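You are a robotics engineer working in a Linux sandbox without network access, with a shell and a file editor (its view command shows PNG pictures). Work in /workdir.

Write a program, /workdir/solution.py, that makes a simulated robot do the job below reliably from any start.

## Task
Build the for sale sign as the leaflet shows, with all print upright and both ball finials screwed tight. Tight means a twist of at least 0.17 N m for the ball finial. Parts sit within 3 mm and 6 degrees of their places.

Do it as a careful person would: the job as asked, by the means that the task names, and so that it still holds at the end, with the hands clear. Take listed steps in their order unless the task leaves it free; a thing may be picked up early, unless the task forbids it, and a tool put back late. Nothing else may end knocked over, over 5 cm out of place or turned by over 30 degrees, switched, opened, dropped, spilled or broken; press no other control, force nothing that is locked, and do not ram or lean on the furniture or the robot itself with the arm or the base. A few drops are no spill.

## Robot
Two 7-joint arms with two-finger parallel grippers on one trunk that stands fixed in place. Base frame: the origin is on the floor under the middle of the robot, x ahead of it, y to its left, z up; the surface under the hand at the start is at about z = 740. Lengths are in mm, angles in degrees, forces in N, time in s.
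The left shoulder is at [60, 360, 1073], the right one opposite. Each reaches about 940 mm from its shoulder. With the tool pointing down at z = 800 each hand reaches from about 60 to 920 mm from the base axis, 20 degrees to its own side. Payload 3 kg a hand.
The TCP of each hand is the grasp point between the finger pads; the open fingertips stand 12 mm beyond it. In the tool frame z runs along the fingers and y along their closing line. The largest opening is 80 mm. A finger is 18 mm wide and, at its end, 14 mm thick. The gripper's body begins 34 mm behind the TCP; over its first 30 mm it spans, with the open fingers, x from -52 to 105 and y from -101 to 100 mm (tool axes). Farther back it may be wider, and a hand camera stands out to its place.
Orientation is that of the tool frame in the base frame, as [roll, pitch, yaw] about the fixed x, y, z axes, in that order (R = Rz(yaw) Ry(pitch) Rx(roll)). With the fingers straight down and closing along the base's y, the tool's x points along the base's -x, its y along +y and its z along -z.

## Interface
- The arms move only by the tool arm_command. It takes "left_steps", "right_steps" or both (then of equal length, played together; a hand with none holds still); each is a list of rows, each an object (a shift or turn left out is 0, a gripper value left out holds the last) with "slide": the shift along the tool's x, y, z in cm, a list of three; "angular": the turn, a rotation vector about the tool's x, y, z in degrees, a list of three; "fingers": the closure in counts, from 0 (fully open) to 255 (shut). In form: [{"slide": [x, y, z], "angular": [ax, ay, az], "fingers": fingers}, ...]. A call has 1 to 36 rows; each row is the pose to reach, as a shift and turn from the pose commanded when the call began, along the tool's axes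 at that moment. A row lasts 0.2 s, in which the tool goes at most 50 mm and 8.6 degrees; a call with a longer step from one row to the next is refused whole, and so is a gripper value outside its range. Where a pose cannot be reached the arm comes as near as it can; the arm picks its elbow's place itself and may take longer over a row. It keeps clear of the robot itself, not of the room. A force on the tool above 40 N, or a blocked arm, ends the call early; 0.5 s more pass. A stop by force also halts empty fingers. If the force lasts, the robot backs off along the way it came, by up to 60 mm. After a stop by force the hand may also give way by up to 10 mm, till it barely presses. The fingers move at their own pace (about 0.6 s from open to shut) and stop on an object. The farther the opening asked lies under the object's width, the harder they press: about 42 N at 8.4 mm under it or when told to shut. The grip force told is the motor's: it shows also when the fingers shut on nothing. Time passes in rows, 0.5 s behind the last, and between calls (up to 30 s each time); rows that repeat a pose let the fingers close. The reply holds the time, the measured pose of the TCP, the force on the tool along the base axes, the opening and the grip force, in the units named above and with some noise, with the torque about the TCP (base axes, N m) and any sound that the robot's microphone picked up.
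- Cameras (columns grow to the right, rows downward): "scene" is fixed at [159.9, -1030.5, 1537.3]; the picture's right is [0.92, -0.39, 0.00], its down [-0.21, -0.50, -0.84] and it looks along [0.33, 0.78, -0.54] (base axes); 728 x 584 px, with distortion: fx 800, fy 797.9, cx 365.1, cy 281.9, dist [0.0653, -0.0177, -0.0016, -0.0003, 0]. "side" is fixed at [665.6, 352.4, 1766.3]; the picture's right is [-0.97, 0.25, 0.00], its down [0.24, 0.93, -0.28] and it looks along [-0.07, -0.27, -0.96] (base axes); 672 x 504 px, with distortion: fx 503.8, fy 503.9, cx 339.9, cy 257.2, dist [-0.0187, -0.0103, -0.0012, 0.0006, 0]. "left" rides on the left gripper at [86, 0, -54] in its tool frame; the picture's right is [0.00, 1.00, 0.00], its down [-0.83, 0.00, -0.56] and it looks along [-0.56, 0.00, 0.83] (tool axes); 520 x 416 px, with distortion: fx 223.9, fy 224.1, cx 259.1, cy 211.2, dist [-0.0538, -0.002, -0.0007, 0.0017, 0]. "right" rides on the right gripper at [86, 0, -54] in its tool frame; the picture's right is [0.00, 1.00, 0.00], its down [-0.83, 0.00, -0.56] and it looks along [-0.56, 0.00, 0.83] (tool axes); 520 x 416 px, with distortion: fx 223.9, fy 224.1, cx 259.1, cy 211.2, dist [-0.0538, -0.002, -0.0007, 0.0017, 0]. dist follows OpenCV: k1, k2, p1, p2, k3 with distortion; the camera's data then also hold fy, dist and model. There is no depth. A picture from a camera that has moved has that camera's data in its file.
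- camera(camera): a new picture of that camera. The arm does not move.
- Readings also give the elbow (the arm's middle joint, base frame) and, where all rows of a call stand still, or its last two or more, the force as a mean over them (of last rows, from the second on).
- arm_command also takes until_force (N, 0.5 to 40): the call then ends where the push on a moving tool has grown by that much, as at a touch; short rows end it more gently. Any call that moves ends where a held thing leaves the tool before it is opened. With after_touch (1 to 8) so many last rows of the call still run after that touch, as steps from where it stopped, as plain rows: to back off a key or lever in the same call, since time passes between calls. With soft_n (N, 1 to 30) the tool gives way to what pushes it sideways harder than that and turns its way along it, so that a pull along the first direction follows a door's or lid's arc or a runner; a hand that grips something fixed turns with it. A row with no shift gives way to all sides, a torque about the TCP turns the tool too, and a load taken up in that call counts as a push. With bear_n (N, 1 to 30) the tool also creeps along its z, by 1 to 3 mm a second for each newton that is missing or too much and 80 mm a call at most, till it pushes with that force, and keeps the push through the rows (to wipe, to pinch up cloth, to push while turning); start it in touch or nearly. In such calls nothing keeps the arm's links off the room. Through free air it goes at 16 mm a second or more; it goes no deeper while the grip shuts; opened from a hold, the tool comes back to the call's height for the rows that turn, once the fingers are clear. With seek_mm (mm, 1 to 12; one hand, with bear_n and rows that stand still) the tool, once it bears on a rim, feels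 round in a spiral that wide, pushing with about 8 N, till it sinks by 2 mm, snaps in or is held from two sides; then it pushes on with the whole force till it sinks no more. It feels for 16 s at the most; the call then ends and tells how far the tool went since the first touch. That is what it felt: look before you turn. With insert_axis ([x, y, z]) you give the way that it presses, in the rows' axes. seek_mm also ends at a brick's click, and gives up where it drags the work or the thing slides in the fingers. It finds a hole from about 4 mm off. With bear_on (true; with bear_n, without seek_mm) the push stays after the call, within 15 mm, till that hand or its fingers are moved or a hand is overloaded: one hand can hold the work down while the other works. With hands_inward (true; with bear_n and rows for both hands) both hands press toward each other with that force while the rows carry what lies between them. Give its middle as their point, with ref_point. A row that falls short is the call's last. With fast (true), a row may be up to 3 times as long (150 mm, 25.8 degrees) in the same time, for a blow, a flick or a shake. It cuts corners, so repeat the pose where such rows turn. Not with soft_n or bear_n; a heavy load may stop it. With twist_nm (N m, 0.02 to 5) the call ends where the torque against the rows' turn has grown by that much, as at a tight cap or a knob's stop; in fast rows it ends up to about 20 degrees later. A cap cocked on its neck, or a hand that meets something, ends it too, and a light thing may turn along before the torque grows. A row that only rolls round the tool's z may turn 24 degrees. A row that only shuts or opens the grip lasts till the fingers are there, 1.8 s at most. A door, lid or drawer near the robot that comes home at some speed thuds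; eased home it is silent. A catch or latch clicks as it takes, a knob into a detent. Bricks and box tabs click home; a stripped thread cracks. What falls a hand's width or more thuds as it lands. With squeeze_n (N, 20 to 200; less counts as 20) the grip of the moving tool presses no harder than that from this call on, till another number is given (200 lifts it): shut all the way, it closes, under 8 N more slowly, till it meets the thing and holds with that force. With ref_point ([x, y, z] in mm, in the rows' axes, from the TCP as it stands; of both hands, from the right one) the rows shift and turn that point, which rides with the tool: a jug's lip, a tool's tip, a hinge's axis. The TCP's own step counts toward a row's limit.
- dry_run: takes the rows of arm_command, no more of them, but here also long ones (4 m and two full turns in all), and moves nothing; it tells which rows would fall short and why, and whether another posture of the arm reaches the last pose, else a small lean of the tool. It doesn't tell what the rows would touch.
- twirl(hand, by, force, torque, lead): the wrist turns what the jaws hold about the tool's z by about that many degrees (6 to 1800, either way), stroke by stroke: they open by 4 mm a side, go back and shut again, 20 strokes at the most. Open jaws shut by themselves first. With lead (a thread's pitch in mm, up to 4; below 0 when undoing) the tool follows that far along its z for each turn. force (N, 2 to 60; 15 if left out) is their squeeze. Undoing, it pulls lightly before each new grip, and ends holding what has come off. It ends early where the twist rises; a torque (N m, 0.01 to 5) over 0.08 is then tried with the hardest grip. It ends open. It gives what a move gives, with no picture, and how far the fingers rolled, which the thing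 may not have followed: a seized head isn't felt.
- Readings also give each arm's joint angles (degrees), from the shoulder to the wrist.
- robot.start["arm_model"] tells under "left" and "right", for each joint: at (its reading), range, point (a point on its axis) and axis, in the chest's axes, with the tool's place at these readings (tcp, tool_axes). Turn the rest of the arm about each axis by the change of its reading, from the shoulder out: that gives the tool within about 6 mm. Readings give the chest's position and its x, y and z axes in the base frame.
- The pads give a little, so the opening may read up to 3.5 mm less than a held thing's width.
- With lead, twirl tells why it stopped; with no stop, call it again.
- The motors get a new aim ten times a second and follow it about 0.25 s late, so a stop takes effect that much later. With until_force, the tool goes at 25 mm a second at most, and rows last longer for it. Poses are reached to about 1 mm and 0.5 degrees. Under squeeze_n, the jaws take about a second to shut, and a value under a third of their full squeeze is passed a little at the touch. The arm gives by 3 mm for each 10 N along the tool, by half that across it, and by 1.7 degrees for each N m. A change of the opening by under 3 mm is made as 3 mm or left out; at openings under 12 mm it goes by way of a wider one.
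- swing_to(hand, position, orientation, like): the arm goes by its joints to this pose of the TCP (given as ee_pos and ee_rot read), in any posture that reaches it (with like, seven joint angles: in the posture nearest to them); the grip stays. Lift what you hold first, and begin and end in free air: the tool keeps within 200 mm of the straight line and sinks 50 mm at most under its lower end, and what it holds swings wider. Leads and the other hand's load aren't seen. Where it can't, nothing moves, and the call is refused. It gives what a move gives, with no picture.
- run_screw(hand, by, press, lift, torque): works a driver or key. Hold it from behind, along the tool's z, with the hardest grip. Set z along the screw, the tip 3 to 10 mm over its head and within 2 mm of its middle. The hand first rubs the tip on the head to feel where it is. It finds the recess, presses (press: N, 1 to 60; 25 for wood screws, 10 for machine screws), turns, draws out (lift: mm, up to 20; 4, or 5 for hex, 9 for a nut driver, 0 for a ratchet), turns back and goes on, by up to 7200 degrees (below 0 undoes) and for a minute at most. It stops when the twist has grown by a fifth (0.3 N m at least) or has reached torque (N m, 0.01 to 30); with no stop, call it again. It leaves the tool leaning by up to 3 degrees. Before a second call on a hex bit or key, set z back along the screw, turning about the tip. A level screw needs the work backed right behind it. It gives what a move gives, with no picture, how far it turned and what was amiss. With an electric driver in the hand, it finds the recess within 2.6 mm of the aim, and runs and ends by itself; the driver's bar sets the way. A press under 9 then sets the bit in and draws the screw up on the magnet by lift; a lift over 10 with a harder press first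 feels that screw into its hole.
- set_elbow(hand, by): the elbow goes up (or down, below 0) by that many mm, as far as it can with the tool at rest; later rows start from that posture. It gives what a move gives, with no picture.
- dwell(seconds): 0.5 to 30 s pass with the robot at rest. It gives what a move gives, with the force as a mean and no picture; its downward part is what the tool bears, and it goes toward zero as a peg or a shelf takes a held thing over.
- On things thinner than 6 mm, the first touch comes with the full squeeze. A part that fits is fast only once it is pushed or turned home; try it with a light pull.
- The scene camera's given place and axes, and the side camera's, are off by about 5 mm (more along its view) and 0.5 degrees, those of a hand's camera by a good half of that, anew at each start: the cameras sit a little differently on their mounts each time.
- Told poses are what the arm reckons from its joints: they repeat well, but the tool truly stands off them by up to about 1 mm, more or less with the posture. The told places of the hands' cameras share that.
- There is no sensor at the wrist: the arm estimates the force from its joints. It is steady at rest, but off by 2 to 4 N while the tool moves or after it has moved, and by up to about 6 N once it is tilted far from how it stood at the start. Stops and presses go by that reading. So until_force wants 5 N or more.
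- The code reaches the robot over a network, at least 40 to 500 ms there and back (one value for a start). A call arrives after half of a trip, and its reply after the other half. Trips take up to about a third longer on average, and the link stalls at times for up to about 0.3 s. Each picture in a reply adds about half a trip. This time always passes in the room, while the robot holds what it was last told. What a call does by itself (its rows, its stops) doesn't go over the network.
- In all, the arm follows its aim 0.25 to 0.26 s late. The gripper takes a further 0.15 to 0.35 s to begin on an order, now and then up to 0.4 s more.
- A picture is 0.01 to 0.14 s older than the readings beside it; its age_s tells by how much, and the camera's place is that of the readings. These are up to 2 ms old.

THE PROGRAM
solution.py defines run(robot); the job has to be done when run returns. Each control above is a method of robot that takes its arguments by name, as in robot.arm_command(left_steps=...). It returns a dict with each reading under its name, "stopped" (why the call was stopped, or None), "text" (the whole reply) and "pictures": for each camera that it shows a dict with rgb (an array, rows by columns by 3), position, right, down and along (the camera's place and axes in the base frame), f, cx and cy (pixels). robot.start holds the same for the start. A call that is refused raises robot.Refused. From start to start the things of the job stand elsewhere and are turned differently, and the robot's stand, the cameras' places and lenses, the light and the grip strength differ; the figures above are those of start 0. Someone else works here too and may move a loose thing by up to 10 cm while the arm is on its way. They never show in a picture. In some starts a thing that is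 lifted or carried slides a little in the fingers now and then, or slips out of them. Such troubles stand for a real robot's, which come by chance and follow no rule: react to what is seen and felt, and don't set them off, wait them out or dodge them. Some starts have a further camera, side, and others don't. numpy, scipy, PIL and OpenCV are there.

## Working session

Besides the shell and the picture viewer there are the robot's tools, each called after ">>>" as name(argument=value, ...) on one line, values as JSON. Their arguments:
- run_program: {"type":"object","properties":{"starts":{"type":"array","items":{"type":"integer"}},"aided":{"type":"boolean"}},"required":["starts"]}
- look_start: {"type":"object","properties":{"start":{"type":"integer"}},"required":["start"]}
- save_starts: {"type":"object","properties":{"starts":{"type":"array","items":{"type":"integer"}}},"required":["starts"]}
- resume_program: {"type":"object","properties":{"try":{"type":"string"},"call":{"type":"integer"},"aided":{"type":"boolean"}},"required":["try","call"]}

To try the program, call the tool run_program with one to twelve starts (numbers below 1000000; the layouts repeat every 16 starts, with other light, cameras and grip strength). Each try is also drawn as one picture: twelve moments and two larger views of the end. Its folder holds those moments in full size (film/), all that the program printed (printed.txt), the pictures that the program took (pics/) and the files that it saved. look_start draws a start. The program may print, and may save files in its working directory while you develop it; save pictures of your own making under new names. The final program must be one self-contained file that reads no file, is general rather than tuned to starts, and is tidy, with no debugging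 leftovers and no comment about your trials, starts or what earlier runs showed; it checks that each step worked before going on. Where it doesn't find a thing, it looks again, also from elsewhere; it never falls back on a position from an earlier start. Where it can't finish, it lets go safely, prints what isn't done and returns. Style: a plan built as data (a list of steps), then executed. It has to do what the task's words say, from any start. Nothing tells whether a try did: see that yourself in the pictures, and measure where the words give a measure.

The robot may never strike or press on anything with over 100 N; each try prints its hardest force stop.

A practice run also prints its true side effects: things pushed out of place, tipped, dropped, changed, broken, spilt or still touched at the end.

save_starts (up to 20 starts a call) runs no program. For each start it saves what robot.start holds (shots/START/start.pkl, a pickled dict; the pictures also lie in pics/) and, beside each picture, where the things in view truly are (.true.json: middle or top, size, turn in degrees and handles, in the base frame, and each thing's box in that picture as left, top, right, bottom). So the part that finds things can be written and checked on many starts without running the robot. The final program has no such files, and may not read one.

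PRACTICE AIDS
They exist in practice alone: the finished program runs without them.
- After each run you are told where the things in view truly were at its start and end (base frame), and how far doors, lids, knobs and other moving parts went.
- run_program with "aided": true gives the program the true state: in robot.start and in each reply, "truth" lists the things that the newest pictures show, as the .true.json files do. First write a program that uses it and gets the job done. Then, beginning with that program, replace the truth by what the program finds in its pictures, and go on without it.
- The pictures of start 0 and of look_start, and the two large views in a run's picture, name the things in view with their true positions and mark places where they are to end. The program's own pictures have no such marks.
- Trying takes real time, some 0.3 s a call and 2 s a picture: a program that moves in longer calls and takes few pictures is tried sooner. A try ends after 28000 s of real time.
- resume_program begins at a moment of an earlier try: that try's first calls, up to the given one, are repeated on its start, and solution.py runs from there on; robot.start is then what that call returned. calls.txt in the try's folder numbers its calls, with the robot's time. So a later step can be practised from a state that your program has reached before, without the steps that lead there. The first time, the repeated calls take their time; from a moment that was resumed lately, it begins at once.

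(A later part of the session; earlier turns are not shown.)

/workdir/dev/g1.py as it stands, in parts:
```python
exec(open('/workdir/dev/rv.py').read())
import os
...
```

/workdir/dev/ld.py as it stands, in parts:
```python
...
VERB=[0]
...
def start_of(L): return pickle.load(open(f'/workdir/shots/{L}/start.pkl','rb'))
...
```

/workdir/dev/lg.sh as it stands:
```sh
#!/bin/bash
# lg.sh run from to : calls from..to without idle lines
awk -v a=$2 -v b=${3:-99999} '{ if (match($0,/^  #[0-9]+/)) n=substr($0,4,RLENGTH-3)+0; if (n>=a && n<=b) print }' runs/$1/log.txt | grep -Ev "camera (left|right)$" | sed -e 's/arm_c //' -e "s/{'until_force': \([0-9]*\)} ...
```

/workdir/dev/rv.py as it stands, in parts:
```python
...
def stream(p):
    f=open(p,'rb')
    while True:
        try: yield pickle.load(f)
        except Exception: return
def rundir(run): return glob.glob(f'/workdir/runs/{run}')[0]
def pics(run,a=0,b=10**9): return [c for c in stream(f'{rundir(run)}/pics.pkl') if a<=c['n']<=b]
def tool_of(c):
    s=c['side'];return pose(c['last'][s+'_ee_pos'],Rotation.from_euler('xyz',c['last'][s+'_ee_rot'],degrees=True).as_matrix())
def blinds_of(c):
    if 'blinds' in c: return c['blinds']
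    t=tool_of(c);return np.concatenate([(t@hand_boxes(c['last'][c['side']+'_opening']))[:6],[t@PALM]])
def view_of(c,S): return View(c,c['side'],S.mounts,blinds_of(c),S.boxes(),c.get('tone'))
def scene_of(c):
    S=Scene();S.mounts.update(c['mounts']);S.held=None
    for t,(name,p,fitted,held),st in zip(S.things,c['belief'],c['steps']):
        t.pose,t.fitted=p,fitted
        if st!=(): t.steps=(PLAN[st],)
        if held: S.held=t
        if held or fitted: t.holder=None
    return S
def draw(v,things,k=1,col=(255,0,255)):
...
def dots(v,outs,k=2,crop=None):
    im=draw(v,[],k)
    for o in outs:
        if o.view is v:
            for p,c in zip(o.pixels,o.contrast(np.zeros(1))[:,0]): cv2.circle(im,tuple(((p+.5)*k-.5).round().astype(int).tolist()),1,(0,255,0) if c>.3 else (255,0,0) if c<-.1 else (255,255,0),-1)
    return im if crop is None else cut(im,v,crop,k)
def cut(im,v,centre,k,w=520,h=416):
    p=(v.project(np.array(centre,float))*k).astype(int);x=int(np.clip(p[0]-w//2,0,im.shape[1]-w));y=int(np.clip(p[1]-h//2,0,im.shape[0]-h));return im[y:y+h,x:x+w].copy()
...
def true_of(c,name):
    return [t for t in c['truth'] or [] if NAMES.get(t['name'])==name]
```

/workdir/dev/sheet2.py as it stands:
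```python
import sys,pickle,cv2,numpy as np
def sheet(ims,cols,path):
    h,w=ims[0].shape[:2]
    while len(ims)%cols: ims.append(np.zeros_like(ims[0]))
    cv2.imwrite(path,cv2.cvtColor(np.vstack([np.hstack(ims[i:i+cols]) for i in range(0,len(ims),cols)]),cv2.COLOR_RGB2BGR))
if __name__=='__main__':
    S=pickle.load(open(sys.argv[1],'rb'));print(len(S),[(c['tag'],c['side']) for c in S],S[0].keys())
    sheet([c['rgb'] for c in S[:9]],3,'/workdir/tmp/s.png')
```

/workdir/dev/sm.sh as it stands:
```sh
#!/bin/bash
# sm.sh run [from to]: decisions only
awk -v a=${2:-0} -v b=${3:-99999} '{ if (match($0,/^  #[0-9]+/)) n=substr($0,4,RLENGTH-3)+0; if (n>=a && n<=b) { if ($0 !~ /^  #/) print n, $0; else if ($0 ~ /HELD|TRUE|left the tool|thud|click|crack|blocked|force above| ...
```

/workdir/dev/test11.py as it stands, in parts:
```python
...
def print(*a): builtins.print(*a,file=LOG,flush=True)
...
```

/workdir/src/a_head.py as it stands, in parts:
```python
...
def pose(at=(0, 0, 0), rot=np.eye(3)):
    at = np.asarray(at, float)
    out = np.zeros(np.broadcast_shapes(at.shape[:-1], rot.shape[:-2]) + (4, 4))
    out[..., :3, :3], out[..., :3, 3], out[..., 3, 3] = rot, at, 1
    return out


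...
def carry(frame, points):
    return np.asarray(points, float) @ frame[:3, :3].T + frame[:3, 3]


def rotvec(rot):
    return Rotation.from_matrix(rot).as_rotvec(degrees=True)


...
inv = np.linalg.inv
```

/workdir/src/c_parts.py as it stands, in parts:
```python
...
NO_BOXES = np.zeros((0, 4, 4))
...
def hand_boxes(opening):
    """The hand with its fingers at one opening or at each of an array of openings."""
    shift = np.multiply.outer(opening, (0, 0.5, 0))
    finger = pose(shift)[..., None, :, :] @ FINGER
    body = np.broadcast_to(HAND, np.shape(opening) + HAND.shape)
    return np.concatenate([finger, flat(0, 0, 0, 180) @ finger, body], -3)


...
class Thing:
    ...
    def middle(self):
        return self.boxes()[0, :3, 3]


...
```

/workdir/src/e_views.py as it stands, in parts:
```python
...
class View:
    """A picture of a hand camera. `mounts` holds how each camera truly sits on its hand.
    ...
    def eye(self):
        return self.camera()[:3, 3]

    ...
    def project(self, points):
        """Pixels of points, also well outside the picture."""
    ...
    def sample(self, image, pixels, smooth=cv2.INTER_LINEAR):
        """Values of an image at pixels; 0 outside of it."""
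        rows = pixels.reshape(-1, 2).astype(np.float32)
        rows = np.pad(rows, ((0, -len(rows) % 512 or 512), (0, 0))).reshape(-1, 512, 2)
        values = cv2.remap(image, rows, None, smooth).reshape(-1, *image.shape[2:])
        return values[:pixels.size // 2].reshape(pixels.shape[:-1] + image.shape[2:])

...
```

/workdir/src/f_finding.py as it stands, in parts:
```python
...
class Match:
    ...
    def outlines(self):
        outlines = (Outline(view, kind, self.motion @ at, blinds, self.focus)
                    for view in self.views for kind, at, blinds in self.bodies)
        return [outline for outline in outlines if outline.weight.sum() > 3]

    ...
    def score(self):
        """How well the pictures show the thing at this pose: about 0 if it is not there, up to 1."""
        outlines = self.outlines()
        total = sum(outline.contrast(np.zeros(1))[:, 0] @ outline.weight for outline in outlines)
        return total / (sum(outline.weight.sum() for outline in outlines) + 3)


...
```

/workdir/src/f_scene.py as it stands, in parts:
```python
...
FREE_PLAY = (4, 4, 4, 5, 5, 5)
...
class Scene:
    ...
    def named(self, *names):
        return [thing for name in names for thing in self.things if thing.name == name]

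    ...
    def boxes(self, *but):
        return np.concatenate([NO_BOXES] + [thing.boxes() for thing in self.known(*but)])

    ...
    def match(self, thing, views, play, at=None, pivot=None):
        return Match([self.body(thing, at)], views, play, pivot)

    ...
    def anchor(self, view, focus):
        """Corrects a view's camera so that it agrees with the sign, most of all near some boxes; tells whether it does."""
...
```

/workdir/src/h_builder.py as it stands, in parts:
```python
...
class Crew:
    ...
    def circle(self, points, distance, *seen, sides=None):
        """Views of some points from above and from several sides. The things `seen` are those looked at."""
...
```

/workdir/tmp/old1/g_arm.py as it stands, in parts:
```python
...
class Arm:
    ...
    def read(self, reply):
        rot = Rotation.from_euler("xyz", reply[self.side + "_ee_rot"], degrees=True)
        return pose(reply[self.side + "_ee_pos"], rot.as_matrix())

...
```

View /workdir/tmp/s.png

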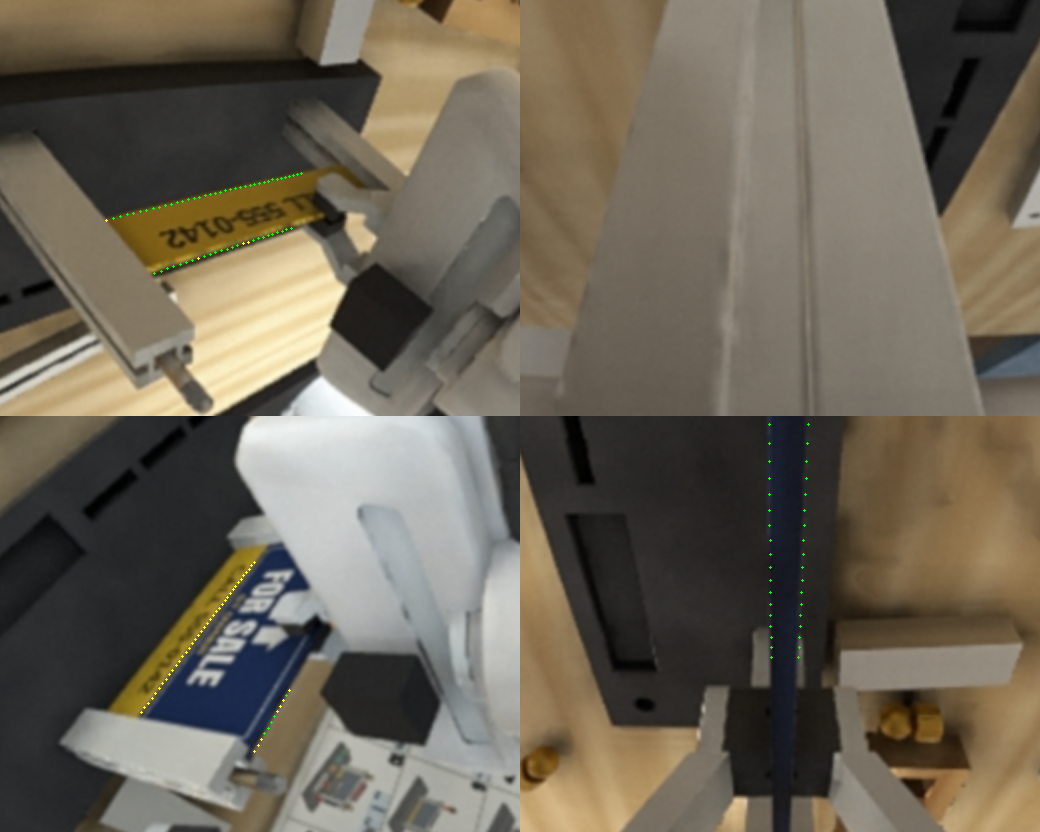

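```bash
cd /workdir; cat > tmp/a.py <<'EOF'
exec(open('/workdir/dev/rv.py').read())
VERB[0]=1;ims=[]
for n in (309,313):
    P=pics('016_start0',n,n+1);S=scene_of(P[-1]);V=[view_of(c,S) for c in P];part=S.held
    for v in V: S.anchor(v,part.boxes())
    print(part.pose[:3,3],true_of(P[0],'panel'),true_of(P[0],'strip'))
    v=V[0]
    ims+=[cut(draw(v,np.concatenate([t.boxes() for t in S.named('panel','strip','post')]),4),v,part.middle(),4,640,560)]
sheet(ims,2,'tmp/s.png')
EOF
python3 tmp/a.py
```

```text
   anchor right [ 0.7  0.7 -0.1] s 0.7 0.94
   anchor left [ 2.1 -0.7  0.4] s 0.73 0.95
[677.   -1.3 884.1] [{'name': 'for sale panel', 'centre': [677.0, -2.0, 930.0], 'size': [160.0, 4.0, 92.0], 'yaw': -90.0, 'tilt': 0, 'foot_top_z': [884.0, 977.0]}] [{'name': 'phone strip', 'centre': [678.0, -2.0, 780.0], 'size': [160.0, 4.0, 32.0], 'yaw': -90.0, 'tilt': 0, 'foot_top_z': [764.0, 796.0]}]
   anchor right [0.4 0.6 0.3] s 0.69 0.98
   anchor left [ 1.8 -1.  -0.1] s 0.57 0.89
[677.2  -1.8 796.1] [{'name': 'for sale panel', 'centre': [678.0, -2.0, 842.0], 'size': [160.0, 4.0, 92.0], 'yaw': -90.0, 'tilt': 0, 'foot_top_z': [796.0, 888.0]}] [{'name': 'phone strip', 'centre': [678.0, -2.0, 780.0], 'size': [160.0, 4.0, 32.0], 'yaw': -90.0, 'tilt': 0, 'foot_top_z': [764.0, 796.0]}]
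```

View /workdir/tmp/s.png

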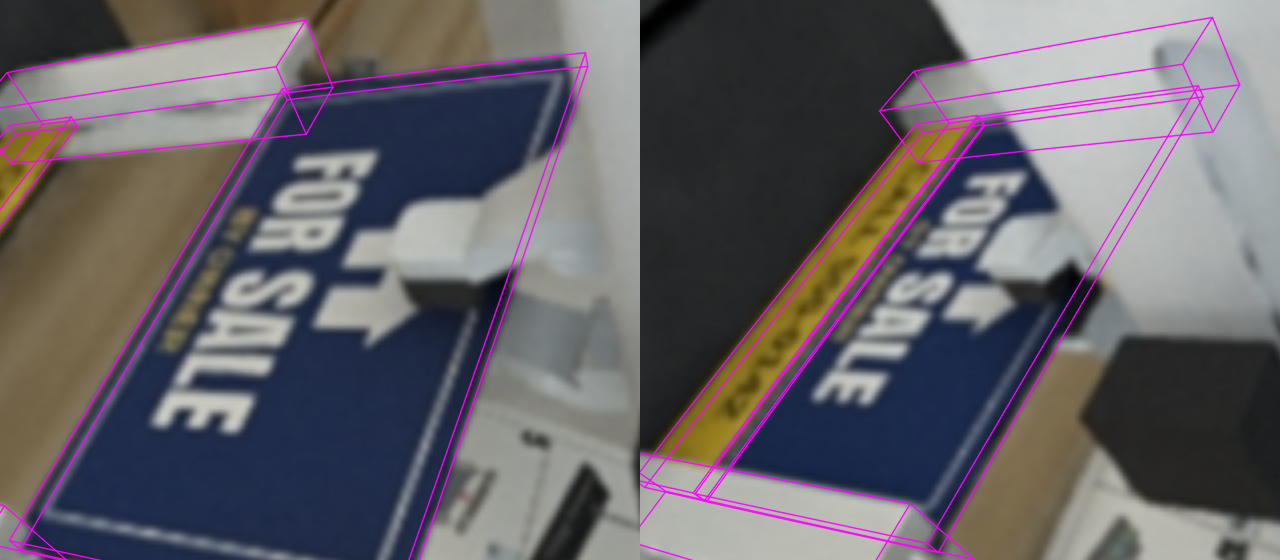

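```bash
cd /workdir; X="anchor|camera|follow|sighted" W=170 dev/sm.sh 016_start3 | cut -c1-170 | awk '$1>200 || /TROUB|TAKE/'; echo; X="anchor|camera|follow|sighted|gauge|poke|sink" W=170 dev/sm.sh 016_start1
```

```text
54 TAKE post right 1 w 24.0 [0. 0. 132.] z [0. -0.1 -1. ] tilt 8
68 TROUBLE the part has slipped out of the right hand
147 TAKE post right 1 w 24.0 [0. 0. 132.] z [0. -0.1 -1. ] tilt 7
186 TAKE post left 28 w 24.0 [7. 0. 10.] z [-1. 0. -0.] tilt 0
204 gauge [-0.4 -0.2 -1.1] [-0. 0.6 0.3] s 0.59 0.87 foot [488.8 55. 1114. ]
213 MOVE ('seat', 0, 0, None)
217 lookout 4.9 [-94. -148.9 3.7]
222 gauge [0.8 0.2 1.3] [-0.2 0.6 -0.3] s 0.77 0.93 foot [520.5 -129.7 927. ]
225 gauge [0.9 -0.3 -0.5] [-0.1 -0.2 -0.2] s 0.81 0.95 foot [520.6 -127.5 921.5]
229 gauge [-1.3 -0.3 1.2] [0. 0.5 -0.1] s 0.78 0.93 foot [520.1 -127. 908.1]
229 poke (0, 0, 0) foot -5.8 [0. -0.7 -5.9]
233 gauge [1. -0.3 -2.5] [-0.2 -0.6 -0. ] s 0.83 1.0 foot [519.6 -127.2 756.7]
233 sink left 0.8 of 0.0
238 seated post [1. -0.6 4.6] 1.5 s 0.75 0.89
251 seated post [0.2 -0.3 0.6] 0.3 s 0.87 0.97
251 TAKE strip left 47 w 4.0 [-70. 0. 31.] z [0.9 0. -0.5] tilt 60
264 MOVE ('hand', 40, 46, (([40., 0., 34.]), ([-0.1, 0. , -1. ]), (4.0)))
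265 lookout 1.2 [6.7 -211.4 104.2]
270 gauge [-0.6 -0.5 -1.7] [-0.1 -0.3 -0. ] s 0.77 0.98 foot [486.7 5.4 1137.1]
279 MOVE ('seat', 9, 8, None)
283 lookout 3.2 [-56.5 -254.4 -49.3]
288 gauge [1.4 -0.1 -0.4] [0. 0.3 0.1] s 0.82 0.98 foot [479.8 -50.7 903. ]
291 gauge [-0.1 -0.1 0.3] [-0. 0.2 0.1] s 0.8 0.84 foot [479.2 -49.4 896. ]
297 gauge [-0.2 -0.2 -1. ] [0.1 -0.4 0.2] s 0.8 0.94 foot [478.4 -49.4 884.6]
297 poke (0, 0, 0) foot -3.7 [-0.2 -0.3 -4.4]
301 gauge [3.3 0.9 0.7] [-0.3 0. -0.1] s 0.48 0.99 foot [479.3 -53. 808.5]
301 sink left 45.1 of 45.0
306 seated strip [0. 1.2 -0.6] 5.4 s 0.92 1.0
319 seated strip [-0. -0. -0.3] 0.2 s 0.95 1.0
319 TAKE panel left 0 w 4.0 [0. 0. 82.] z [0. 0. -1.] tilt 0
332 MOVE ('seat', 0, 0, None)
335 lookout 3.9 [-99. -157. -52.1]
340 gauge [-0.3 0.2 0.2] [-0.2 0. 0. ] s 0.8 0.93 foot [479.2 -48.8 903.1]
343 gauge [0.1 0.4 -0.3] [-0.1 0. 0.1] s 0.72 0.92 foot [479.3 -48.7 896.5]
349 gauge [-0. 0.7 0.4] [0.2 0.2 -0.3] s 0.74 0.95 foot [478.1 -48.6 883.9]
349 poke (0, 0, 0) foot -4.3 [-1. -0.1 -5.1]
353 gauge [0. 0.1 1.8] [0. -0.2 0.1] s 0.84 1.0 foot [479.1 -49.7 794. ]
353 sink left -2.0 of 0.0
358 seated panel [-0. -0.2 -1.2] 0.5 s 0.94 0.96
360 TAKE rail right 5 w 26.0 [10. 0. 19.] z [0. 0. -1.] tilt 0
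372 MOVE ('seat', 0, 0, None)
375 lookout 3.2 [-21.5 -278.7 -70.8]
380 gauge [-0.3 -0.7 0. ] [0.1 -0.2 -0.1] s 0.83 0.66 foot [479.3 -48.4 928.3]
383 gauge [-0.1 -0.4 -0.2] [0.2 -0.3 -0.1] s 0.84 0.69 foot [478.5 -49.4 921.4]
389 gauge [0.1 0.2 0.2] [0.2 0. -0.1] s 0.93 0.74 foot [478.3 -49.2 908.6]
389 poke (0, 0, 0) foot -5.2 [-0.4 -0.3 -5.4]
393 gauge [0.2 0.2 -0.1] [0. -0.5 -0. ] s 0.83 0.73 foot [478.7 -48.9 888.9]
393 sink left 1.7 of 0.0
398 seated rail [-1. -0.3 0.4] 2.9 s 0.88 0.93
399 TAKE finial right 7 w 24.0 [3.5 -0. 11. ] z [-0.9 0. -0.5] tilt 30
406 TROUBLE the finial is not where it was
435 traces finial [(([675.6, -419.4, 751.6]), 0.37), (([675.3, -419.3, 751.8]), 0.37), (([676.5, -419.2, 759.9]), 0.37)]
447 identify finial 0.5 [((0.64), (0.75)), ((0.5), (0.56))]
447 print [0, 0, 0, 0, 0, 0, 0, 0, 0]
447 AWKWARD []
447 TAKE finial right 8 w 24.0 [-3.5 -0. 11. ] z [0.9 0. -0.5] tilt 30
460 MOVE ('seat', 3, 60, None)
463 lookout 11.9 [-115.6 -172.5 155.5]
463 REFUSED swing_to it found no way there; nothing moved
463 REFUSED swing_to it found no way there; nothing moved
464 REFUSED swing_to it found no way there; nothing moved
464 lookout 14.3 [-187. 73.7 165. ]
464 REFUSED swing_to it found no way there; nothing moved
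464 REFUSED swing_to it found no way there; nothing moved
465 REFUSED swing_to it found no way there; nothing moved
465 lookout 17.5 [-206.6 -140.5 -63.3]
469 gauge [-2.6 0.8 1. ] [-0. -65.8 -0. ] s 0.57 0.73 foot [431.3 21.1 939.4]
472 TROUBLE the sign is not where it was
477 TROUBLE again the part has slipped out of the right hand
505 traces finial [(([358.4, -582.7, 1115. ]), 0.0)]
529 traces finial [(([358.4, -582.7, 1115. ]), 0.0)]
557 traces finial [(([358.4, -582.7, 1115. ]), 0.0)]

52 SURVEY missing [] {'left': (([0.9, 1.8, 4.8]), [-0.16, -0.03, -0.03]), 'right': (([0.3, 1.8, 1.6]), [-0.23, -0.12, 0.27])}
52 SITE [-90. -60.] 0.0
52 AWKWARD ['finial', 'holder']
52 TAKE holder right 0 w 24.0 [0. 0. 24.] z [0. 0. -1.] tilt 0
68 lookout 9.1 [-140.3 241.5 -76.4]
90 identify holder 0.48 [((0.61), (0.78)), ((0.35), (0.82))]
90 print [48, 0, 0, 48, 48]
90 HAUL
118 FETCH finial
140 identify finial 0.59 [((0.66), (0.85)), ((0.43), (0.43))]
140 print [0, 0, 0, 0, 0, 0, 0, 0, 0]
140 TAKE post right 1 w 24.0 [0. 0. 132.] z [0. -0. -1.] tilt 0
153 MOVE ('seat', 0, 0, None)
156 lookout 4.9 [-20.9 -219.4 -20.5]
179 seated post [0.5 -0.2 0.3] 0.2 s 0.8 0.97
180 TAKE post right 1 w 24.0 [0. 0. 132.] z [0. -0. -1.] tilt 0
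193 MOVE ('seat', 0, 0, None)
196 lookout 4.8 [-21.7 -218.7 -22.3]
218 seated post [-0.4 -0.1 0.4] 0.3 s 0.87 1.0
220 TAKE strip left 47 w 4.0 [-70. 0. 31.] z [0.9 0. -0.5] tilt 60
232 MOVE ('seat', 20, 60, None)
235 lookout 3.6 [139.5 173.9 74.4]
240 MOVE ('hand', 40, 47, (([40., 0., 34.]), ([-0.1, 0. , -1. ]), (4.0)))
245 lookout 2.6 [-21. -200.3 136.8]
258 MOVE ('seat', 9, 8, None)
262 lookout 5.2 [-130. 184.6 -23.1]
284 seated strip [-0. -0. 0.7] 1.7 s 0.93 0.98
286 TAKE panel left 1 w 4.0 [10. 0. 82.] z [-0.3 0. -1. ] tilt 15
298 MOVE ('seat', 0, 15, None)
301 lookout 3.9 [-137.5 156.9 26.4]
323 TROUBLE the panel does not go in
341 AWKWARD []
341 MOVE ('hand', 54, 87, (([0., 0., 10.]), ([0., 0., 1.]), (4.0)))
343 lookout 1.8 [65.2 -195. 92. ]
356 MOVE ('hand', 29, 90, (([20., 0., 82.]), ([-0.3, 0. , -1. ]), (4.0)))
358 lookout 2.0 [-37.8 195.9 94.3]
372 MOVE ('seat', 0, 15, None)
376 lookout 3.6 [-147.1 142.5 -14.5]
399 seated panel [0. 2.1 -0.2] 3.0 s 0.68 0.98
401 TAKE rail right 1 w 26.0 [0. 0. 16.] z [0. 0. -1.] tilt 0
413 MOVE ('seat', 0, 0, None)
416 lookout 7.1 [-144.7 314.7 -94. ]
439 seated rail [0.3 -0.3 0.1] 1.7 s 0.83 0.95
441 TAKE finial left 38 w 39.0 [3.5 -3.5 19.5] z [-0.9 0.4 0. ] tilt 23
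453 MOVE ('hand', 32, 88, (([-2.5, 2.5, 21. ]), ([0.6, -0.6, -0.5]), (24.0)))
454 lookout 6.6 [-142.7 -139.6 14.7]
459 MOVE ('hand', 33, 62, (([-2.5, -2.5, 21. ]), ([0.6, 0.6, -0.5]), (24.0)))
461 lookout 5.6 [-17.2 -132. 86.6]
465 MOVE ('hand', 32, 74, (([-2.5, -2.5, 21. ]), ([0.6, 0.6, -0.5]), (24.0)))
467 lookout 5.2 [37.4 -140.8 62. ]
480 MOVE ('seat', 3, 60, None)
484 lookout 6.9 [114.8 167.7 10.3]
492 TROUBLE the finial does not go in
510 AWKWARD []
510 MOVE ('hand', 54, 50, (([0.6, -0. , 1. ]), ([0.4, 0. , 0.9]), (24.0)))
512 lookout 5.9 [-106.6 -122.8 74.8]
516 MOVE None
520 TROUBLE the left hand gets no view of the finial
536 AWKWARD []
536 MOVE None
540 TROUBLE the left hand gets no view of the finial
556 AWKWARD []
556 MOVE None
560 TROUBLE the left hand gets no view of the finial
576 AWKWARD []
576 MOVE None
580 TROUBLE the left hand gets no view of the finial
596 AWKWARD []
596 MOVE None
600 TROUBLE the left hand gets no view of the finial
616 AWKWARD []
616 MOVE None
620 TROUBLE the left hand gets no view of the finial
636 AWKWARD []
636 MOVE None
640 TROUBLE the left hand gets no view of the finial
656 AWKWARD []
656 MOVE None
660 TROUBLE the left hand gets no view of the finial
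```

```bash
cd /workdir; dev/lg.sh 016_start3 453 477; echo; dev/lg.sh 016_start1 447 516 | grep -Ev "swing|anchor"; cat > tmp/a.py <<'EOF'
exec(open('/workdir/dev/rv.py').read())
VERB[0]=1;ims=[]
for run,n in (('016_start3',468),('016_start1',458),('016_start1',464),('016_start1',488)):
    P=pics(run,n,n+1);S=scene_of(P[-1]);V=[view_of(c,S) for c in P];part=S.held
    m=S.match(part,V,FREE_PLAY);o=m.outlines();print(m.score())
    ims+=[cut(dots(v,o,3),v,part.middle(),3,330,300) for v in V]
sheet(ims,4,'tmp/s.png')
EOF
python3 tmp/a.py
```

```text
 #453 917s r n4 [701, -250, 815.7] F [-0, 0, -3.4] o 80.0 u14 
 sighted [ 0. -1.3] 0.6 s 0.47 0.59 rival 0.52
 #455 919s r n1 [701, -250, 815.7] F [-0, 0, -3.5] o 48.1 {'f': 48} 
 #456 921s r n2 [700, -251, 775.9] F [-0, 0, -2.4] o 48.1 u14 
 #457 923s r n7 [700, -251, 755.7] F [1, 2, -3.2] o 48.1 u8 
 #458 925s r n1 [700, -251, 755.6] F [1, 2, -3.3] o 23.2 {'f': 0} 
 #459 926s r n1 [700, -251, 780.5] F [-0, -1, -4.1] o 23.2 u15 
 #460 929s r n9 [700, -251, 1099.6] F [0, -0, -5.0] o 23.2 
MOVE ('seat', 3, 60, None)
 #461 935s swing r n0 [429, 18, 1100.2] F [1, 0, -1.2] o 23.2 
 #462 936s r n3 [440, 30, 1015.3] F [0, -0, -1.1] o 23.2 
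 #463 940s r n2 [440, 30, 938.8] F [-1, -0, -2.5] o 23.2 u10 
 lookout 11.9 [-115.6 -172.5 155.5]
 REFUSED swing_to it found no way there; nothing moved
 REFUSED swing_to it found no way there; nothing moved
 #464 944s swing l n0 [410, 474, 1100.0] F [-0, -1, -1.7] o 79.6 
 REFUSED swing_to it found no way there; nothing moved
 lookout 14.3 [-187. 73.7 165. ]
 REFUSED swing_to it found no way there; nothing moved
 REFUSED swing_to it found no way there; nothing moved
 #465 946s swing l n0 [455, 359, 1100.0] F [-1, 0, -0.6] o 79.6 
 REFUSED swing_to it found no way there; nothing moved
 lookout 17.5 [-206.6 -140.5 -63.3]
 #466 950s swing l n0 [314, 99, 1099.6] F [0, -2, 1.0] o 79.6 
 #467 951s l n3 [314, 100, 1047.5] F [-0, -1, -0.4] o 79.6 
 #468 camera left HELD finial tool[-0.2 0.5 0.2] dz -0.3 dtilt 3 dyaw 0.0
 #469 camera right HELD finial tool[-0. 0.2 0.6] dz -0.3 dtilt 3 dyaw 0.0
 anchor left [-0.7 0.3 -0.8] s 0.51 0.98
 anchor right [-2.3 1. -0.2] s 0.59 0.77
 gauge [-2.6 0.8 1. ] [ -0. -65.8 -0. ] s 0.57 0.73 foot [431.3 21.1 939.4]
 #470 955s r n9 [441, 33, 933.7] F [0, 0, -1.9] o 23.2 u14 
 #471 camera left HELD finial tool[-6.5 2.7 2.6] dz -6.9 dtilt 68 dyaw 0.0
 #472 camera right HELD finial tool[-3.5 -0.2 6.6] dz -6.9 dtilt 68 dyaw 0.0
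 anchor left [-0. 0. -0.] s 0.0 0.0
 anchor right [-1.9 0.6 -0.5] s 0.8 0.8
TROUBLE the sign is not where it was
 #473 956s l n3 [314, 100, 1086.6] F [0, 0, 0.6] o 79.6 left hand out of reach, approached as far as the arm can: row 3 (row 3: the arm would meet the other arm; short by 13.0 mm and 0.0 degrees)
 #474 961s swing l n0 [330, 599, 1099.7] F [0, 0, 0.2] o 79.6 
 #475 962s r n1 [441, 33, 938.6] F [3, -2, -4.2] o 23.2 u15 
 #476 964s r n6 [441, 32, 1100.1] F [2, -0, -1.5] o 23.2 
 #477 969s swing r n0 [357, -581, 1102.1] F [0, -1, -1.2] o 0.0 heard: thud, thud, thud | stopped (right hand): the held thing left the tool; the commanded pose is now the measured one
TROUBLE again the part has slipped out of the right hand

 sighted [-0. 1.4] -0.2 s 0.63 0.74 rival 0.63
 #448 929s l n1 [495, -255, 817.0] F [0, -0, 1.0] o 63.2 {'f': 63} 
 #449 931s l n2 [496, -254, 777.4] F [-0, -0, 1.7] o 63.2 u14 
 #450 933s l n7 [496, -254, 756.6] F [-0, 0, 2.6] o 63.2 u8 
 #451 935s l n1 [496, -254, 757.0] F [-0, 0, 2.3] o 38.8 {'f': 0} 
 #452 937s l n1 [496, -254, 782.4] F [-1, -0, -1.7] o 38.8 u15 
 #453 939s l n9 [497, -254, 1100.3] F [-0, 0, -1.5] o 38.8 
MOVE ('hand', 32, 88, (array([-2, 2, 21. ]), array([ 0, -0, -0.5]), np.float64(24.0)))
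 lookout 6.6 [-142.7 -139.6 14.7]
 #455 947s r n1 [330, -599, 1100.4] F [0, 0, 1.9] o 79.6 {'f': 80} 
 #457 953s r n3 [550, -84, 1212.5] F [0, -0, 2.1] o 79.6 
 #458 camera right HELD finial tool[ 0.3 0.6 -0.5] dz -0.3 dtilt -0 dyaw 0.0
 #459 camera left HELD finial tool[-0.7 -0.1 0.4] dz -0.3 dtilt -0 dyaw 0.0
 gauge [-6.1 1.4 0.3] [-0. 46.1 -0. ] s 0.43 0.56 foot [ 474.3 7. 1130.6]
MOVE ('hand', 33, 62, (array([-2, -2, 21. ]), array([ 0, 0, -0.5]), np.float64(24.0)))
 lookout 5.6 [ -17.2 -132. 86.6]
 #463 968s r n3 [495, -86, 1180.5] F [-0, 1, 2.6] o 79.6 
 #464 camera right HELD finial tool[ 2.8 -2.9 -0.1] dz -2.0 dtilt 2 dyaw 0.0
 #465 camera left HELD finial tool[ 3.4 -0.7 2. ] dz -2.0 dtilt 2 dyaw 0.0
 gauge [-0.9 0.2 2.3] [ 0. 20.5 -0. ] s 0.41 0.86 foot [ 490.1 4.2 1133.8]
MOVE ('hand', 32, 74, (array([-2, -2, 21. ]), array([ 0, 0, -0.5]), np.float64(24.0)))
 lookout 5.2 [ 37.4 -140.8 62. ]
 #469 982s r n3 [472, -86, 1181.3] F [0, 2, 1.4] o 79.6 
 #470 camera right HELD finial tool[ 3.4 -1.8 -1. ] dz -0.5 dtilt 2 dyaw 0.0
 #471 camera left HELD finial tool[ 3.5 -1.8 -0.4] dz -0.5 dtilt 2 dyaw 0.0
 gauge [ 1.7 -0. -0.1] [-0. -9.1 0. ] s 0.36 0.67 foot [ 489.8 7.3 1135.3]
 #473 986s r n1 [479, -129, 1179.6] F [0, 2, 2.3] o 38.0 {'f': 38} 
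 #474 988s r n4 [479, -70, 1166.2] F [-1, 3, 2.7] o 38.0 
 #475 992s r n2 [479, -3, 1150.8] F [0, 1, 1.9] o 38.0 u8 
 #476 993s r n1 [477, -3, 1150.0] F [-2, 1, 1.6] o 23.2 {'f': 0} 
 #477 994s l n1 [476, 3, 1151.8] F [-1, -0, 0.0] o 52.8 {'f': 53} 
 #478 998s l n2 [466, 60, 1168.9] F [-1, -1, 0.0] o 52.8 u14 
 #479 999s l n4 [453, 126, 1188.5] F [-0, -1, -0.1] o 52.8 
 #480 1000s r n1 [478, -2, 1150.6] F [-0, 1, 1.6] o 23.2 
MOVE ('seat', 3, 60, None)
 #483 1008s r n4 [683, -238, 976.9] F [0, 0, 1.5] o 23.2 
 #484 1010s r n1 [683, -238, 949.2] F [0, 0, 1.9] o 23.2 u10 
 lookout 6.9 [114.8 167.7 10.3]
 #485 1011s l n1 [329, 600, 1100.2] F [1, 1, 0.5] o 79.6 {'f': 80} 
 #487 1017s l n3 [690, -141, 1034.2] F [-0, -0, 2.1] o 79.6 
 #488 camera left HELD finial tool[-0.4 0.9 -0.9] dz 1.3 dtilt 2 dyaw 0.0
 #489 camera right HELD finial tool[ 1.1 -0. -0.7] dz 1.3 dtilt 2 dyaw 0.0
 gauge [-10.5 -1.8 5.8] [-0. 5.6 -0. ] s 0.34 0.76 foot [ 678.4 -235.7 916.7]
 #490 1019s r n1 [683, -237, 953.4] F [0, -0, 1.2] o 23.2 u14 
 #491 camera left HELD finial tool[ -3. 6.7 -11. ] dz 13.0 dtilt 4 dyaw 0.0
 #492 camera right HELD finial tool[11.4 2.2 -6.4] dz 13.0 dtilt 4 dyaw 0.0
 gauge [4.9 1.1 1.6] [ 0.1 -11.7 0.1] s 0.48 0.89 foot [ 683.6 -237.8 923.8]
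TROUBLE the finial does not go in
 #493 1021s l n3 [690, -141, 1099.4] F [-0, -0, 0.1] o 79.6 
 #495 1026s r n1 [683, -236, 959.6] F [0, 1, 0.6] o 23.2 u15 
 #496 1028s r n5 [683, -236, 1100.4] F [0, -0, 1.0] o 23.2 
 #498 1032s l n1 [329, 599, 1100.1] F [-0, 0, 0.4] o 79.6 {'f': 80} 
 #500 camera left HELD finial tool[ 4.4 6.4 -5.9] dz 5.9 dtilt -8 dyaw 0.0
 #502 camera left HELD finial tool[ 4.4 6.4 -5.9] dz 5.9 dtilt -8 dyaw 0.0
 #504 camera left HELD finial tool[ 4.4 6.4 -5.9] dz 5.9 dtilt -8 dyaw 0.0
 #506 camera left HELD finial tool[ 4.4 6.4 -5.9] dz 5.9 dtilt -8 dyaw 0.0
 #508 camera left HELD finial tool[-1.5 -6.4 -7.2] dz 5.9 dtilt -8 dyaw 0.0
 #510 camera left HELD finial tool[-1.4 -6.4 -7.2] dz 5.9 dtilt -8 dyaw 0.0
 follow base (np.float64(0.61), np.float64(0.91), array([ 0, -0.4]))
 follow rack (np.float64(0.82), np.float64(0.93), array([0, 0. ]))
 follow stand (np.float64(0.54), np.float64(0.94), array([0, 0.9]))
AWKWARD []
MOVE ('hand', 54, 50, (array([ 0, -0. , 1. ]), array([0, 0. , 0.9]), np.float64(24.0)))
 lookout 5.9 [-106.6 -122.8 74.8]
 #514 1071s l n3 [451, 69, 1222.9] F [-2, 0, 2.2] o 79.6 
 #515 camera left HELD finial tool[0.5 6.6 9. ] dz -2.2 dtilt -7 dyaw 0.0
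 #516 camera right HELD finial tool[ 9.5 0.6 -5.9] dz -2.2 dtilt -7 dyaw 0.0
 gauge [4. 1.2 4.4] [ -0. -68.7 0. ] s 0.25 0.73 foot [ 469.4 -8.9 1171.3]
MOVE None
0.0
0.05284009932189742
-0.0502852225810043
0.133939171779965
```

View /workdir/tmp/s.png

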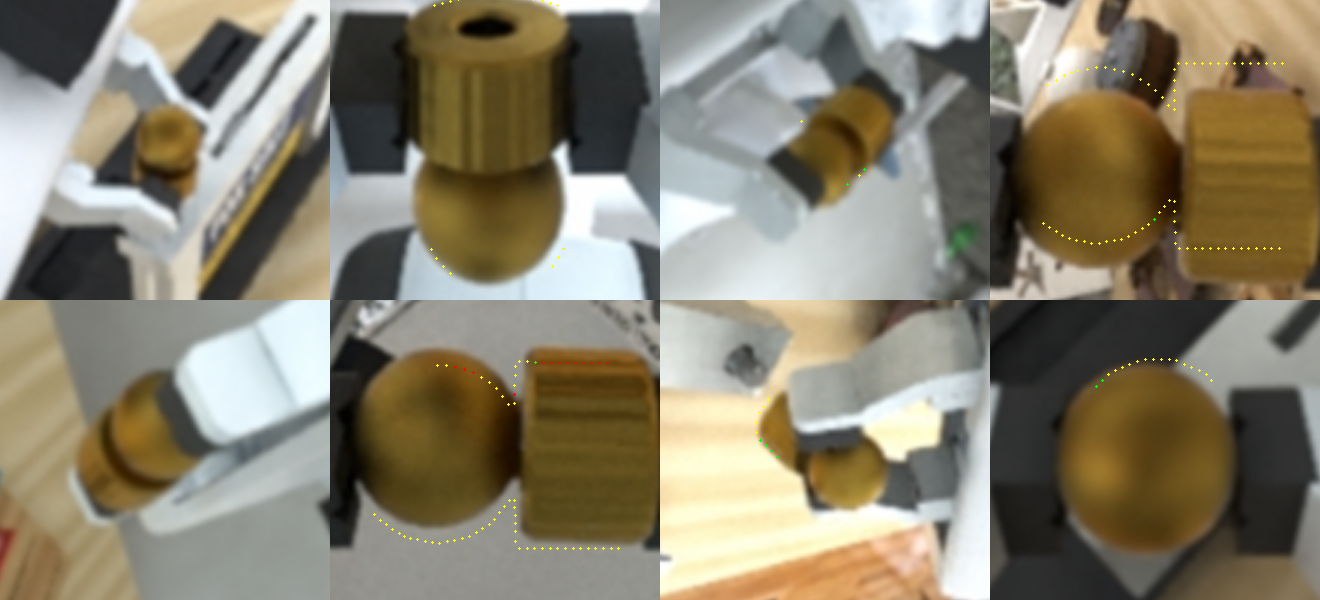

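```bash
cd /workdir; cat > tmp/a.py <<'EOF'
exec(open('/workdir/dev/rv.py').read())
ims=[]
for run in ('016_start0','016_start1','016_start3'):
    P=pics(run);last=P[-1];S=scene_of(last);print(run,{k:(m[:3,3].round(1),rotvec(m[:3,:3]).round(2).tolist()) for k,m in S.mounts.items()})
    for side in ('left','right'):
        c=next(c for c in P if c['side']==side);v=view_of(c,S);t=tool_of(c);o=c['last'][side+'_opening'];print(o)
        im=draw(v,(t@hand_boxes(o))[[0,3]],4)
        ims.append(np.hstack([cut(im,v,carry(t,(0,s*45,0)),4,320,300) for s in(-1,1)]))
sheet(ims,2,'tmp/s.png')
EOF
python3 tmp/a.py
```

```text
016_start0 {'left': (array([ 0.8,  0.3, -0.7]), [0.11, 0.04, -0.23]), 'right': (array([ 0.2, -0.1,  0.5]), [-0.33, 0.3, -0.22])}
80.0
80.0
016_start1 {'left': (array([0.9, 1.8, 4.8]), [-0.16, -0.03, -0.03]), 'right': (array([0.3, 1.8, 1.6]), [-0.23, -0.12, 0.27])}
80.0
80.0
016_start3 {'left': (array([-1.7,  1.7,  1.4]), [-0.11, -0.14, 0.46]), 'right': (array([0.1, 1.2, 0.3]), [-0.47, 0.19, 0.07])}
80.0
80.0
```

View /workdir/tmp/s.png

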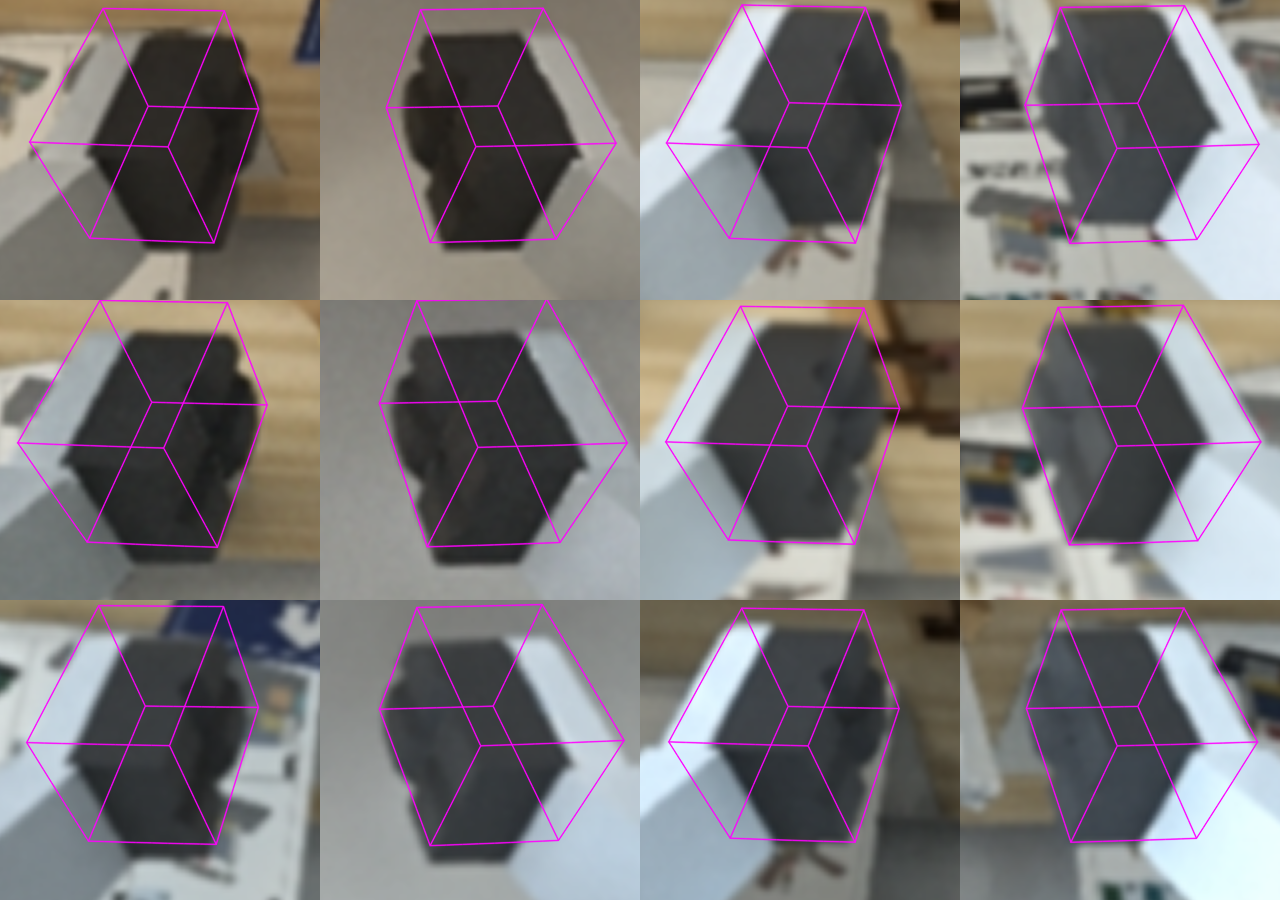

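```bash
cd /workdir; cat > tmp/a.py <<'EOF'
exec(open('/workdir/dev/rv.py').read())
def rims(corner,opening,side):
    x,y,z=corner;t=np.linspace(2.5,13,8)[:,None]
    rim=np.vstack([(x,y,z)+t*(0,0,1),(x,y,z)-t*(1,0,0)])+(0,opening/2+side,0)
    return np.vstack([rim,rim*(1,-1,1)])
def pad_shift(view,tool,opening,corner):
    best=np.zeros(3);grid=np.array(list(itertools.product(np.linspace(-1,1,15),repeat=3)))@(view.told[:3,:3]*(6,6,10)).T
    grey=view.rgb.mean(-1)
    for span in (1,.25,.06):
        sh=best+span*grid
        w,d=(view.sample(grey,view.project(carry(tool,rims(corner,opening,s))-sh[:,None])) for s in(.7,-.7))
        sc=((w-d)/(w+d+20)).mean(1);best=sh[sc.argmax()]
    return best@view.told[:3,:3],sc.max()
out=[];ims=[];C=(9,9.5,-5.5)
items=[]
for L in range(16):
    st=start_of(L)
    for side in('left','right'):
        items.append((f'L{L}',side,st['pictures'][side],pose(st[side+'_ee_pos'],Rotation.from_euler('xyz',st[side+'_ee_rot'],degrees=True).as_matrix())))
for run in sorted(glob.glob('runs/01[234]_start*')):
    seen=set()
    for c in stream(run+'/pics.pkl'):
        if c['side'] not in seen: seen.add(c['side']);items.append((run[5:],c['side'],c,tool_of(c)))
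        if len(seen)==2: break
for name,side,c,t in items:
    M={side:np.eye(4)};v=View(c,side,M,NO_BOXES);s,sc=pad_shift(v,t,80,C);out.append(np.r_[s,sc*100]);M[side]=pose(s)
    if len(ims)<12:
        im=draw(v,[],4)
        for p in v.project(carry(t,rims(C,80,0))): cv2.circle(im,tuple(((p+.5)*4).astype(int).tolist()),1,(255,0,255),-1)
        ims.append(np.hstack([cut(im,v,carry(t,(0,q*47,0)),4,210,260) for q in(-1,1)]))
out=np.array(out);print(len(out),out.mean(0),out.std(0),out.min(0),out.max(0));print(out[0::2].mean(0),out[1::2].mean(0));print(inv(t)@v.told)
sheet(ims,3,'tmp/s.png')
EOF
python3 tmp/a.py
```

```text
70 [ 0.6  0.5 -1.4 44.3] [1.7 1.9 3.4 3.2] [-3.3 -4.  -9.2 37.8] [ 4.3  4.5  7.3 51.3]
[ 0.4  0.5 -0.6 44.2] [ 0.8  0.6 -2.2 44.3]
[[ -0.   -0.8  -0.6  86.1]
 [  1.    0.   -0.   -1. ]
 [  0.   -0.6   0.8 -53.3]
 [  0.    0.    0.    1. ]]
```

View /workdir/tmp/s.png

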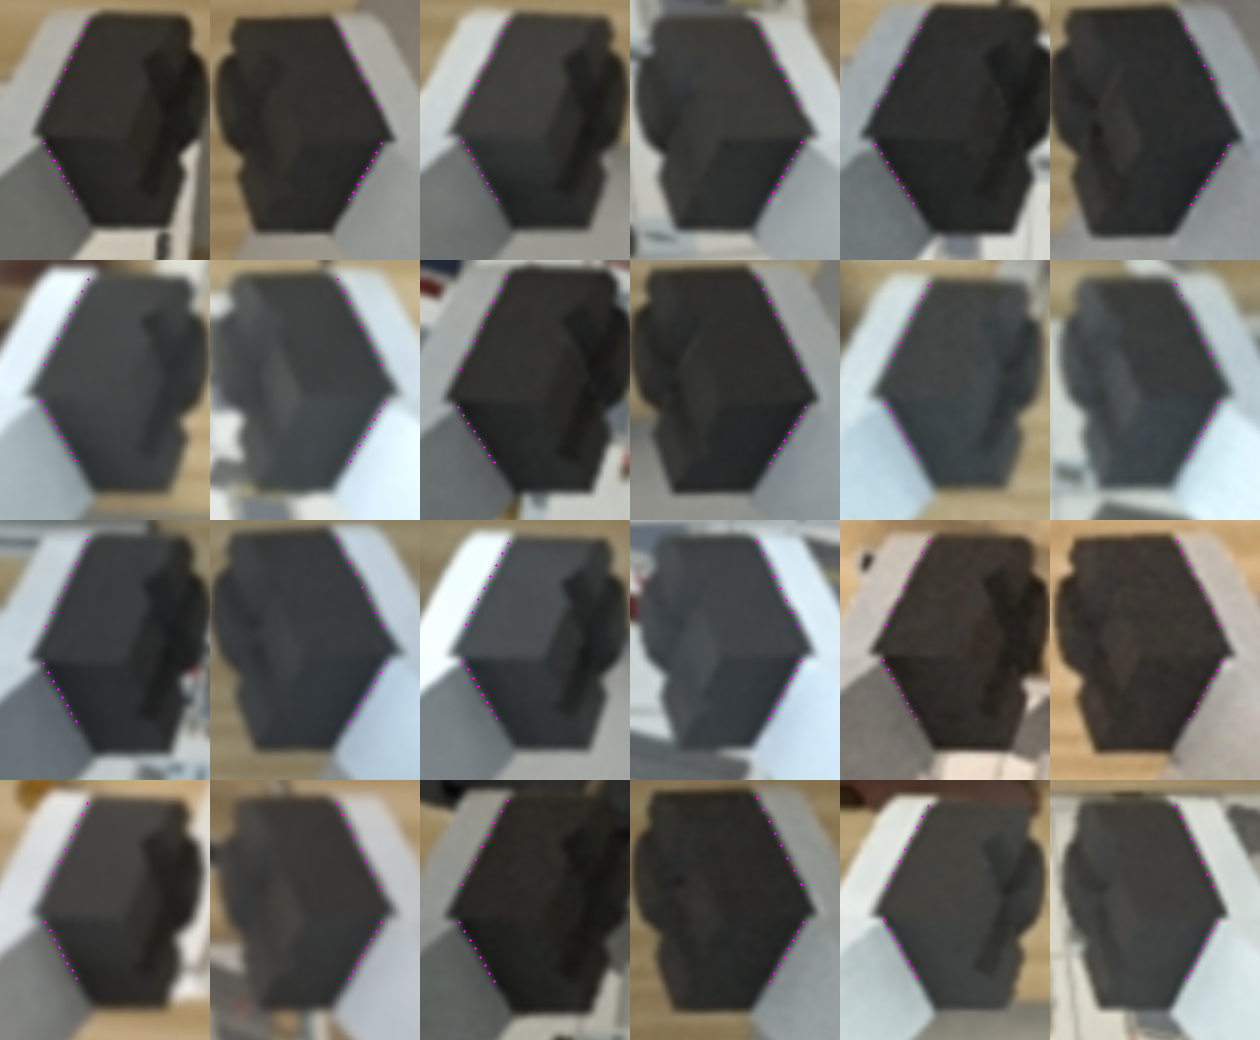

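```bash
cd /workdir; python3 - <<'EOF'
s=open('tmp/a.py').read();s=s[:s.index('out=[];ims')]
s+='''
for run in ('016_start0','016_start1','016_start3'):
  P=pics(run)
  for side in('left','right'):
    for lo,hi in((79,81),(40,60),(22,26),(2,5)):
      cs=[c for c in P if c['side']==side and lo<c['last'][side+'_opening']<hi][:30:6]
      if not cs: continue
      r=np.array([np.r_[pad_shift(View(c,side,{side:np.eye(4)},NO_BOXES),tool_of(c),c['last'][side+'_opening'],(9,9.5,-5.5))]*(1,1,1,100) for c in cs])
      print(run,side,lo,len(r),np.median(r,0),r.std(0),(inv(tool_of(cs[0]))@View(cs[0],side,{side:np.eye(4)},NO_BOXES).told)[:3,3])
'''
open('tmp/b.py','w').write(s)
EOF
python3 tmp/b.py
```

```text
016_start0 left 79 5 [-0.1 -0.4 -2.2 47.5] [0.5 0.3 0.3 2.3] [ 86.3  -0.4 -53.7]
016_start0 left 2 3 [-0.6 -1.5 -7.5 40.6] [0.1 0.5 0.6 2.2] [ 86.   -0.1 -53.6]
016_start0 right 79 5 [ 0.1  1.9 -0.9 43.7] [0.4 0.7 0.7 1.5] [ 86.5   0.3 -52.8]
016_start0 right 22 2 [ 0.1  1.  -3.4 42.3] [0.3 0.7 0.2 0.9] [ 86.6   0.2 -53.5]
016_start0 right 2 1 [-0.4  0.4 -7.  38.8] [0. 0. 0. 0.] [ 86.    0.4 -53.5]
016_start1 left 79 5 [ 0.7  0.7  3.9 46.7] [0.5 0.7 0.5 0.8] [ 86.6   0.4 -53.1]
016_start1 left 40 1 [ 1.7  0.6  3.8 48.6] [0. 0. 0. 0.] [ 85.7  -0.9 -53.5]
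016_start1 left 2 2 [ 0.6 -0.4  0.7 40.9] [1.2 0.1 0.6 1.6] [ 84.7  -1.  -54.1]
016_start1 right 79 5 [ 0.7  2.9  0.7 39.4] [1.  0.6 0.6 3.1] [ 86.5  -0.4 -53.8]
016_start1 right 22 3 [-0.2  3.3 -1.7 40.1] [0.6 0.7 0.3 1.2] [ 86.9  -0.5 -53.3]
016_start1 right 2 1 [-0.3  3.4 -4.5 35.2] [0. 0. 0. 0.] [ 87.    0.5 -53.2]
016_start3 left 79 5 [-2.3  0.5  0.4 42.6] [0.5 0.2 0.1 1.7] [ 85.6  -0.6 -53.4]
016_start3 left 22 1 [-2.5  0.9 -1.6 39.5] [0. 0. 0. 0.] [ 85.8   0.  -53.3]
016_start3 left 2 1 [-2.2  1.1 -4.4 37.9] [0. 0. 0. 0.] [ 85.8  -0.2 -53.2]
016_start3 right 79 5 [ 1.3  2.3 -1.8 43.6] [0.4 0.2 0.5 1.4] [ 86.6   0.  -53.9]
016_start3 right 40 1 [ 0.9  1.8 -3.4 43.9] [0. 0. 0. 0.] [ 85.8   0.3 -53.8]
016_start3 right 22 3 [ 1.2  1.8 -4.3 42.5] [0.4 0.3 0.4 2.6] [ 85.7  -0.1 -53.8]
016_start3 right 2 1 [ 0.6  1.3 -8.  37. ] [0. 0. 0. 0.] [ 85.9   0.4 -53.5]
```

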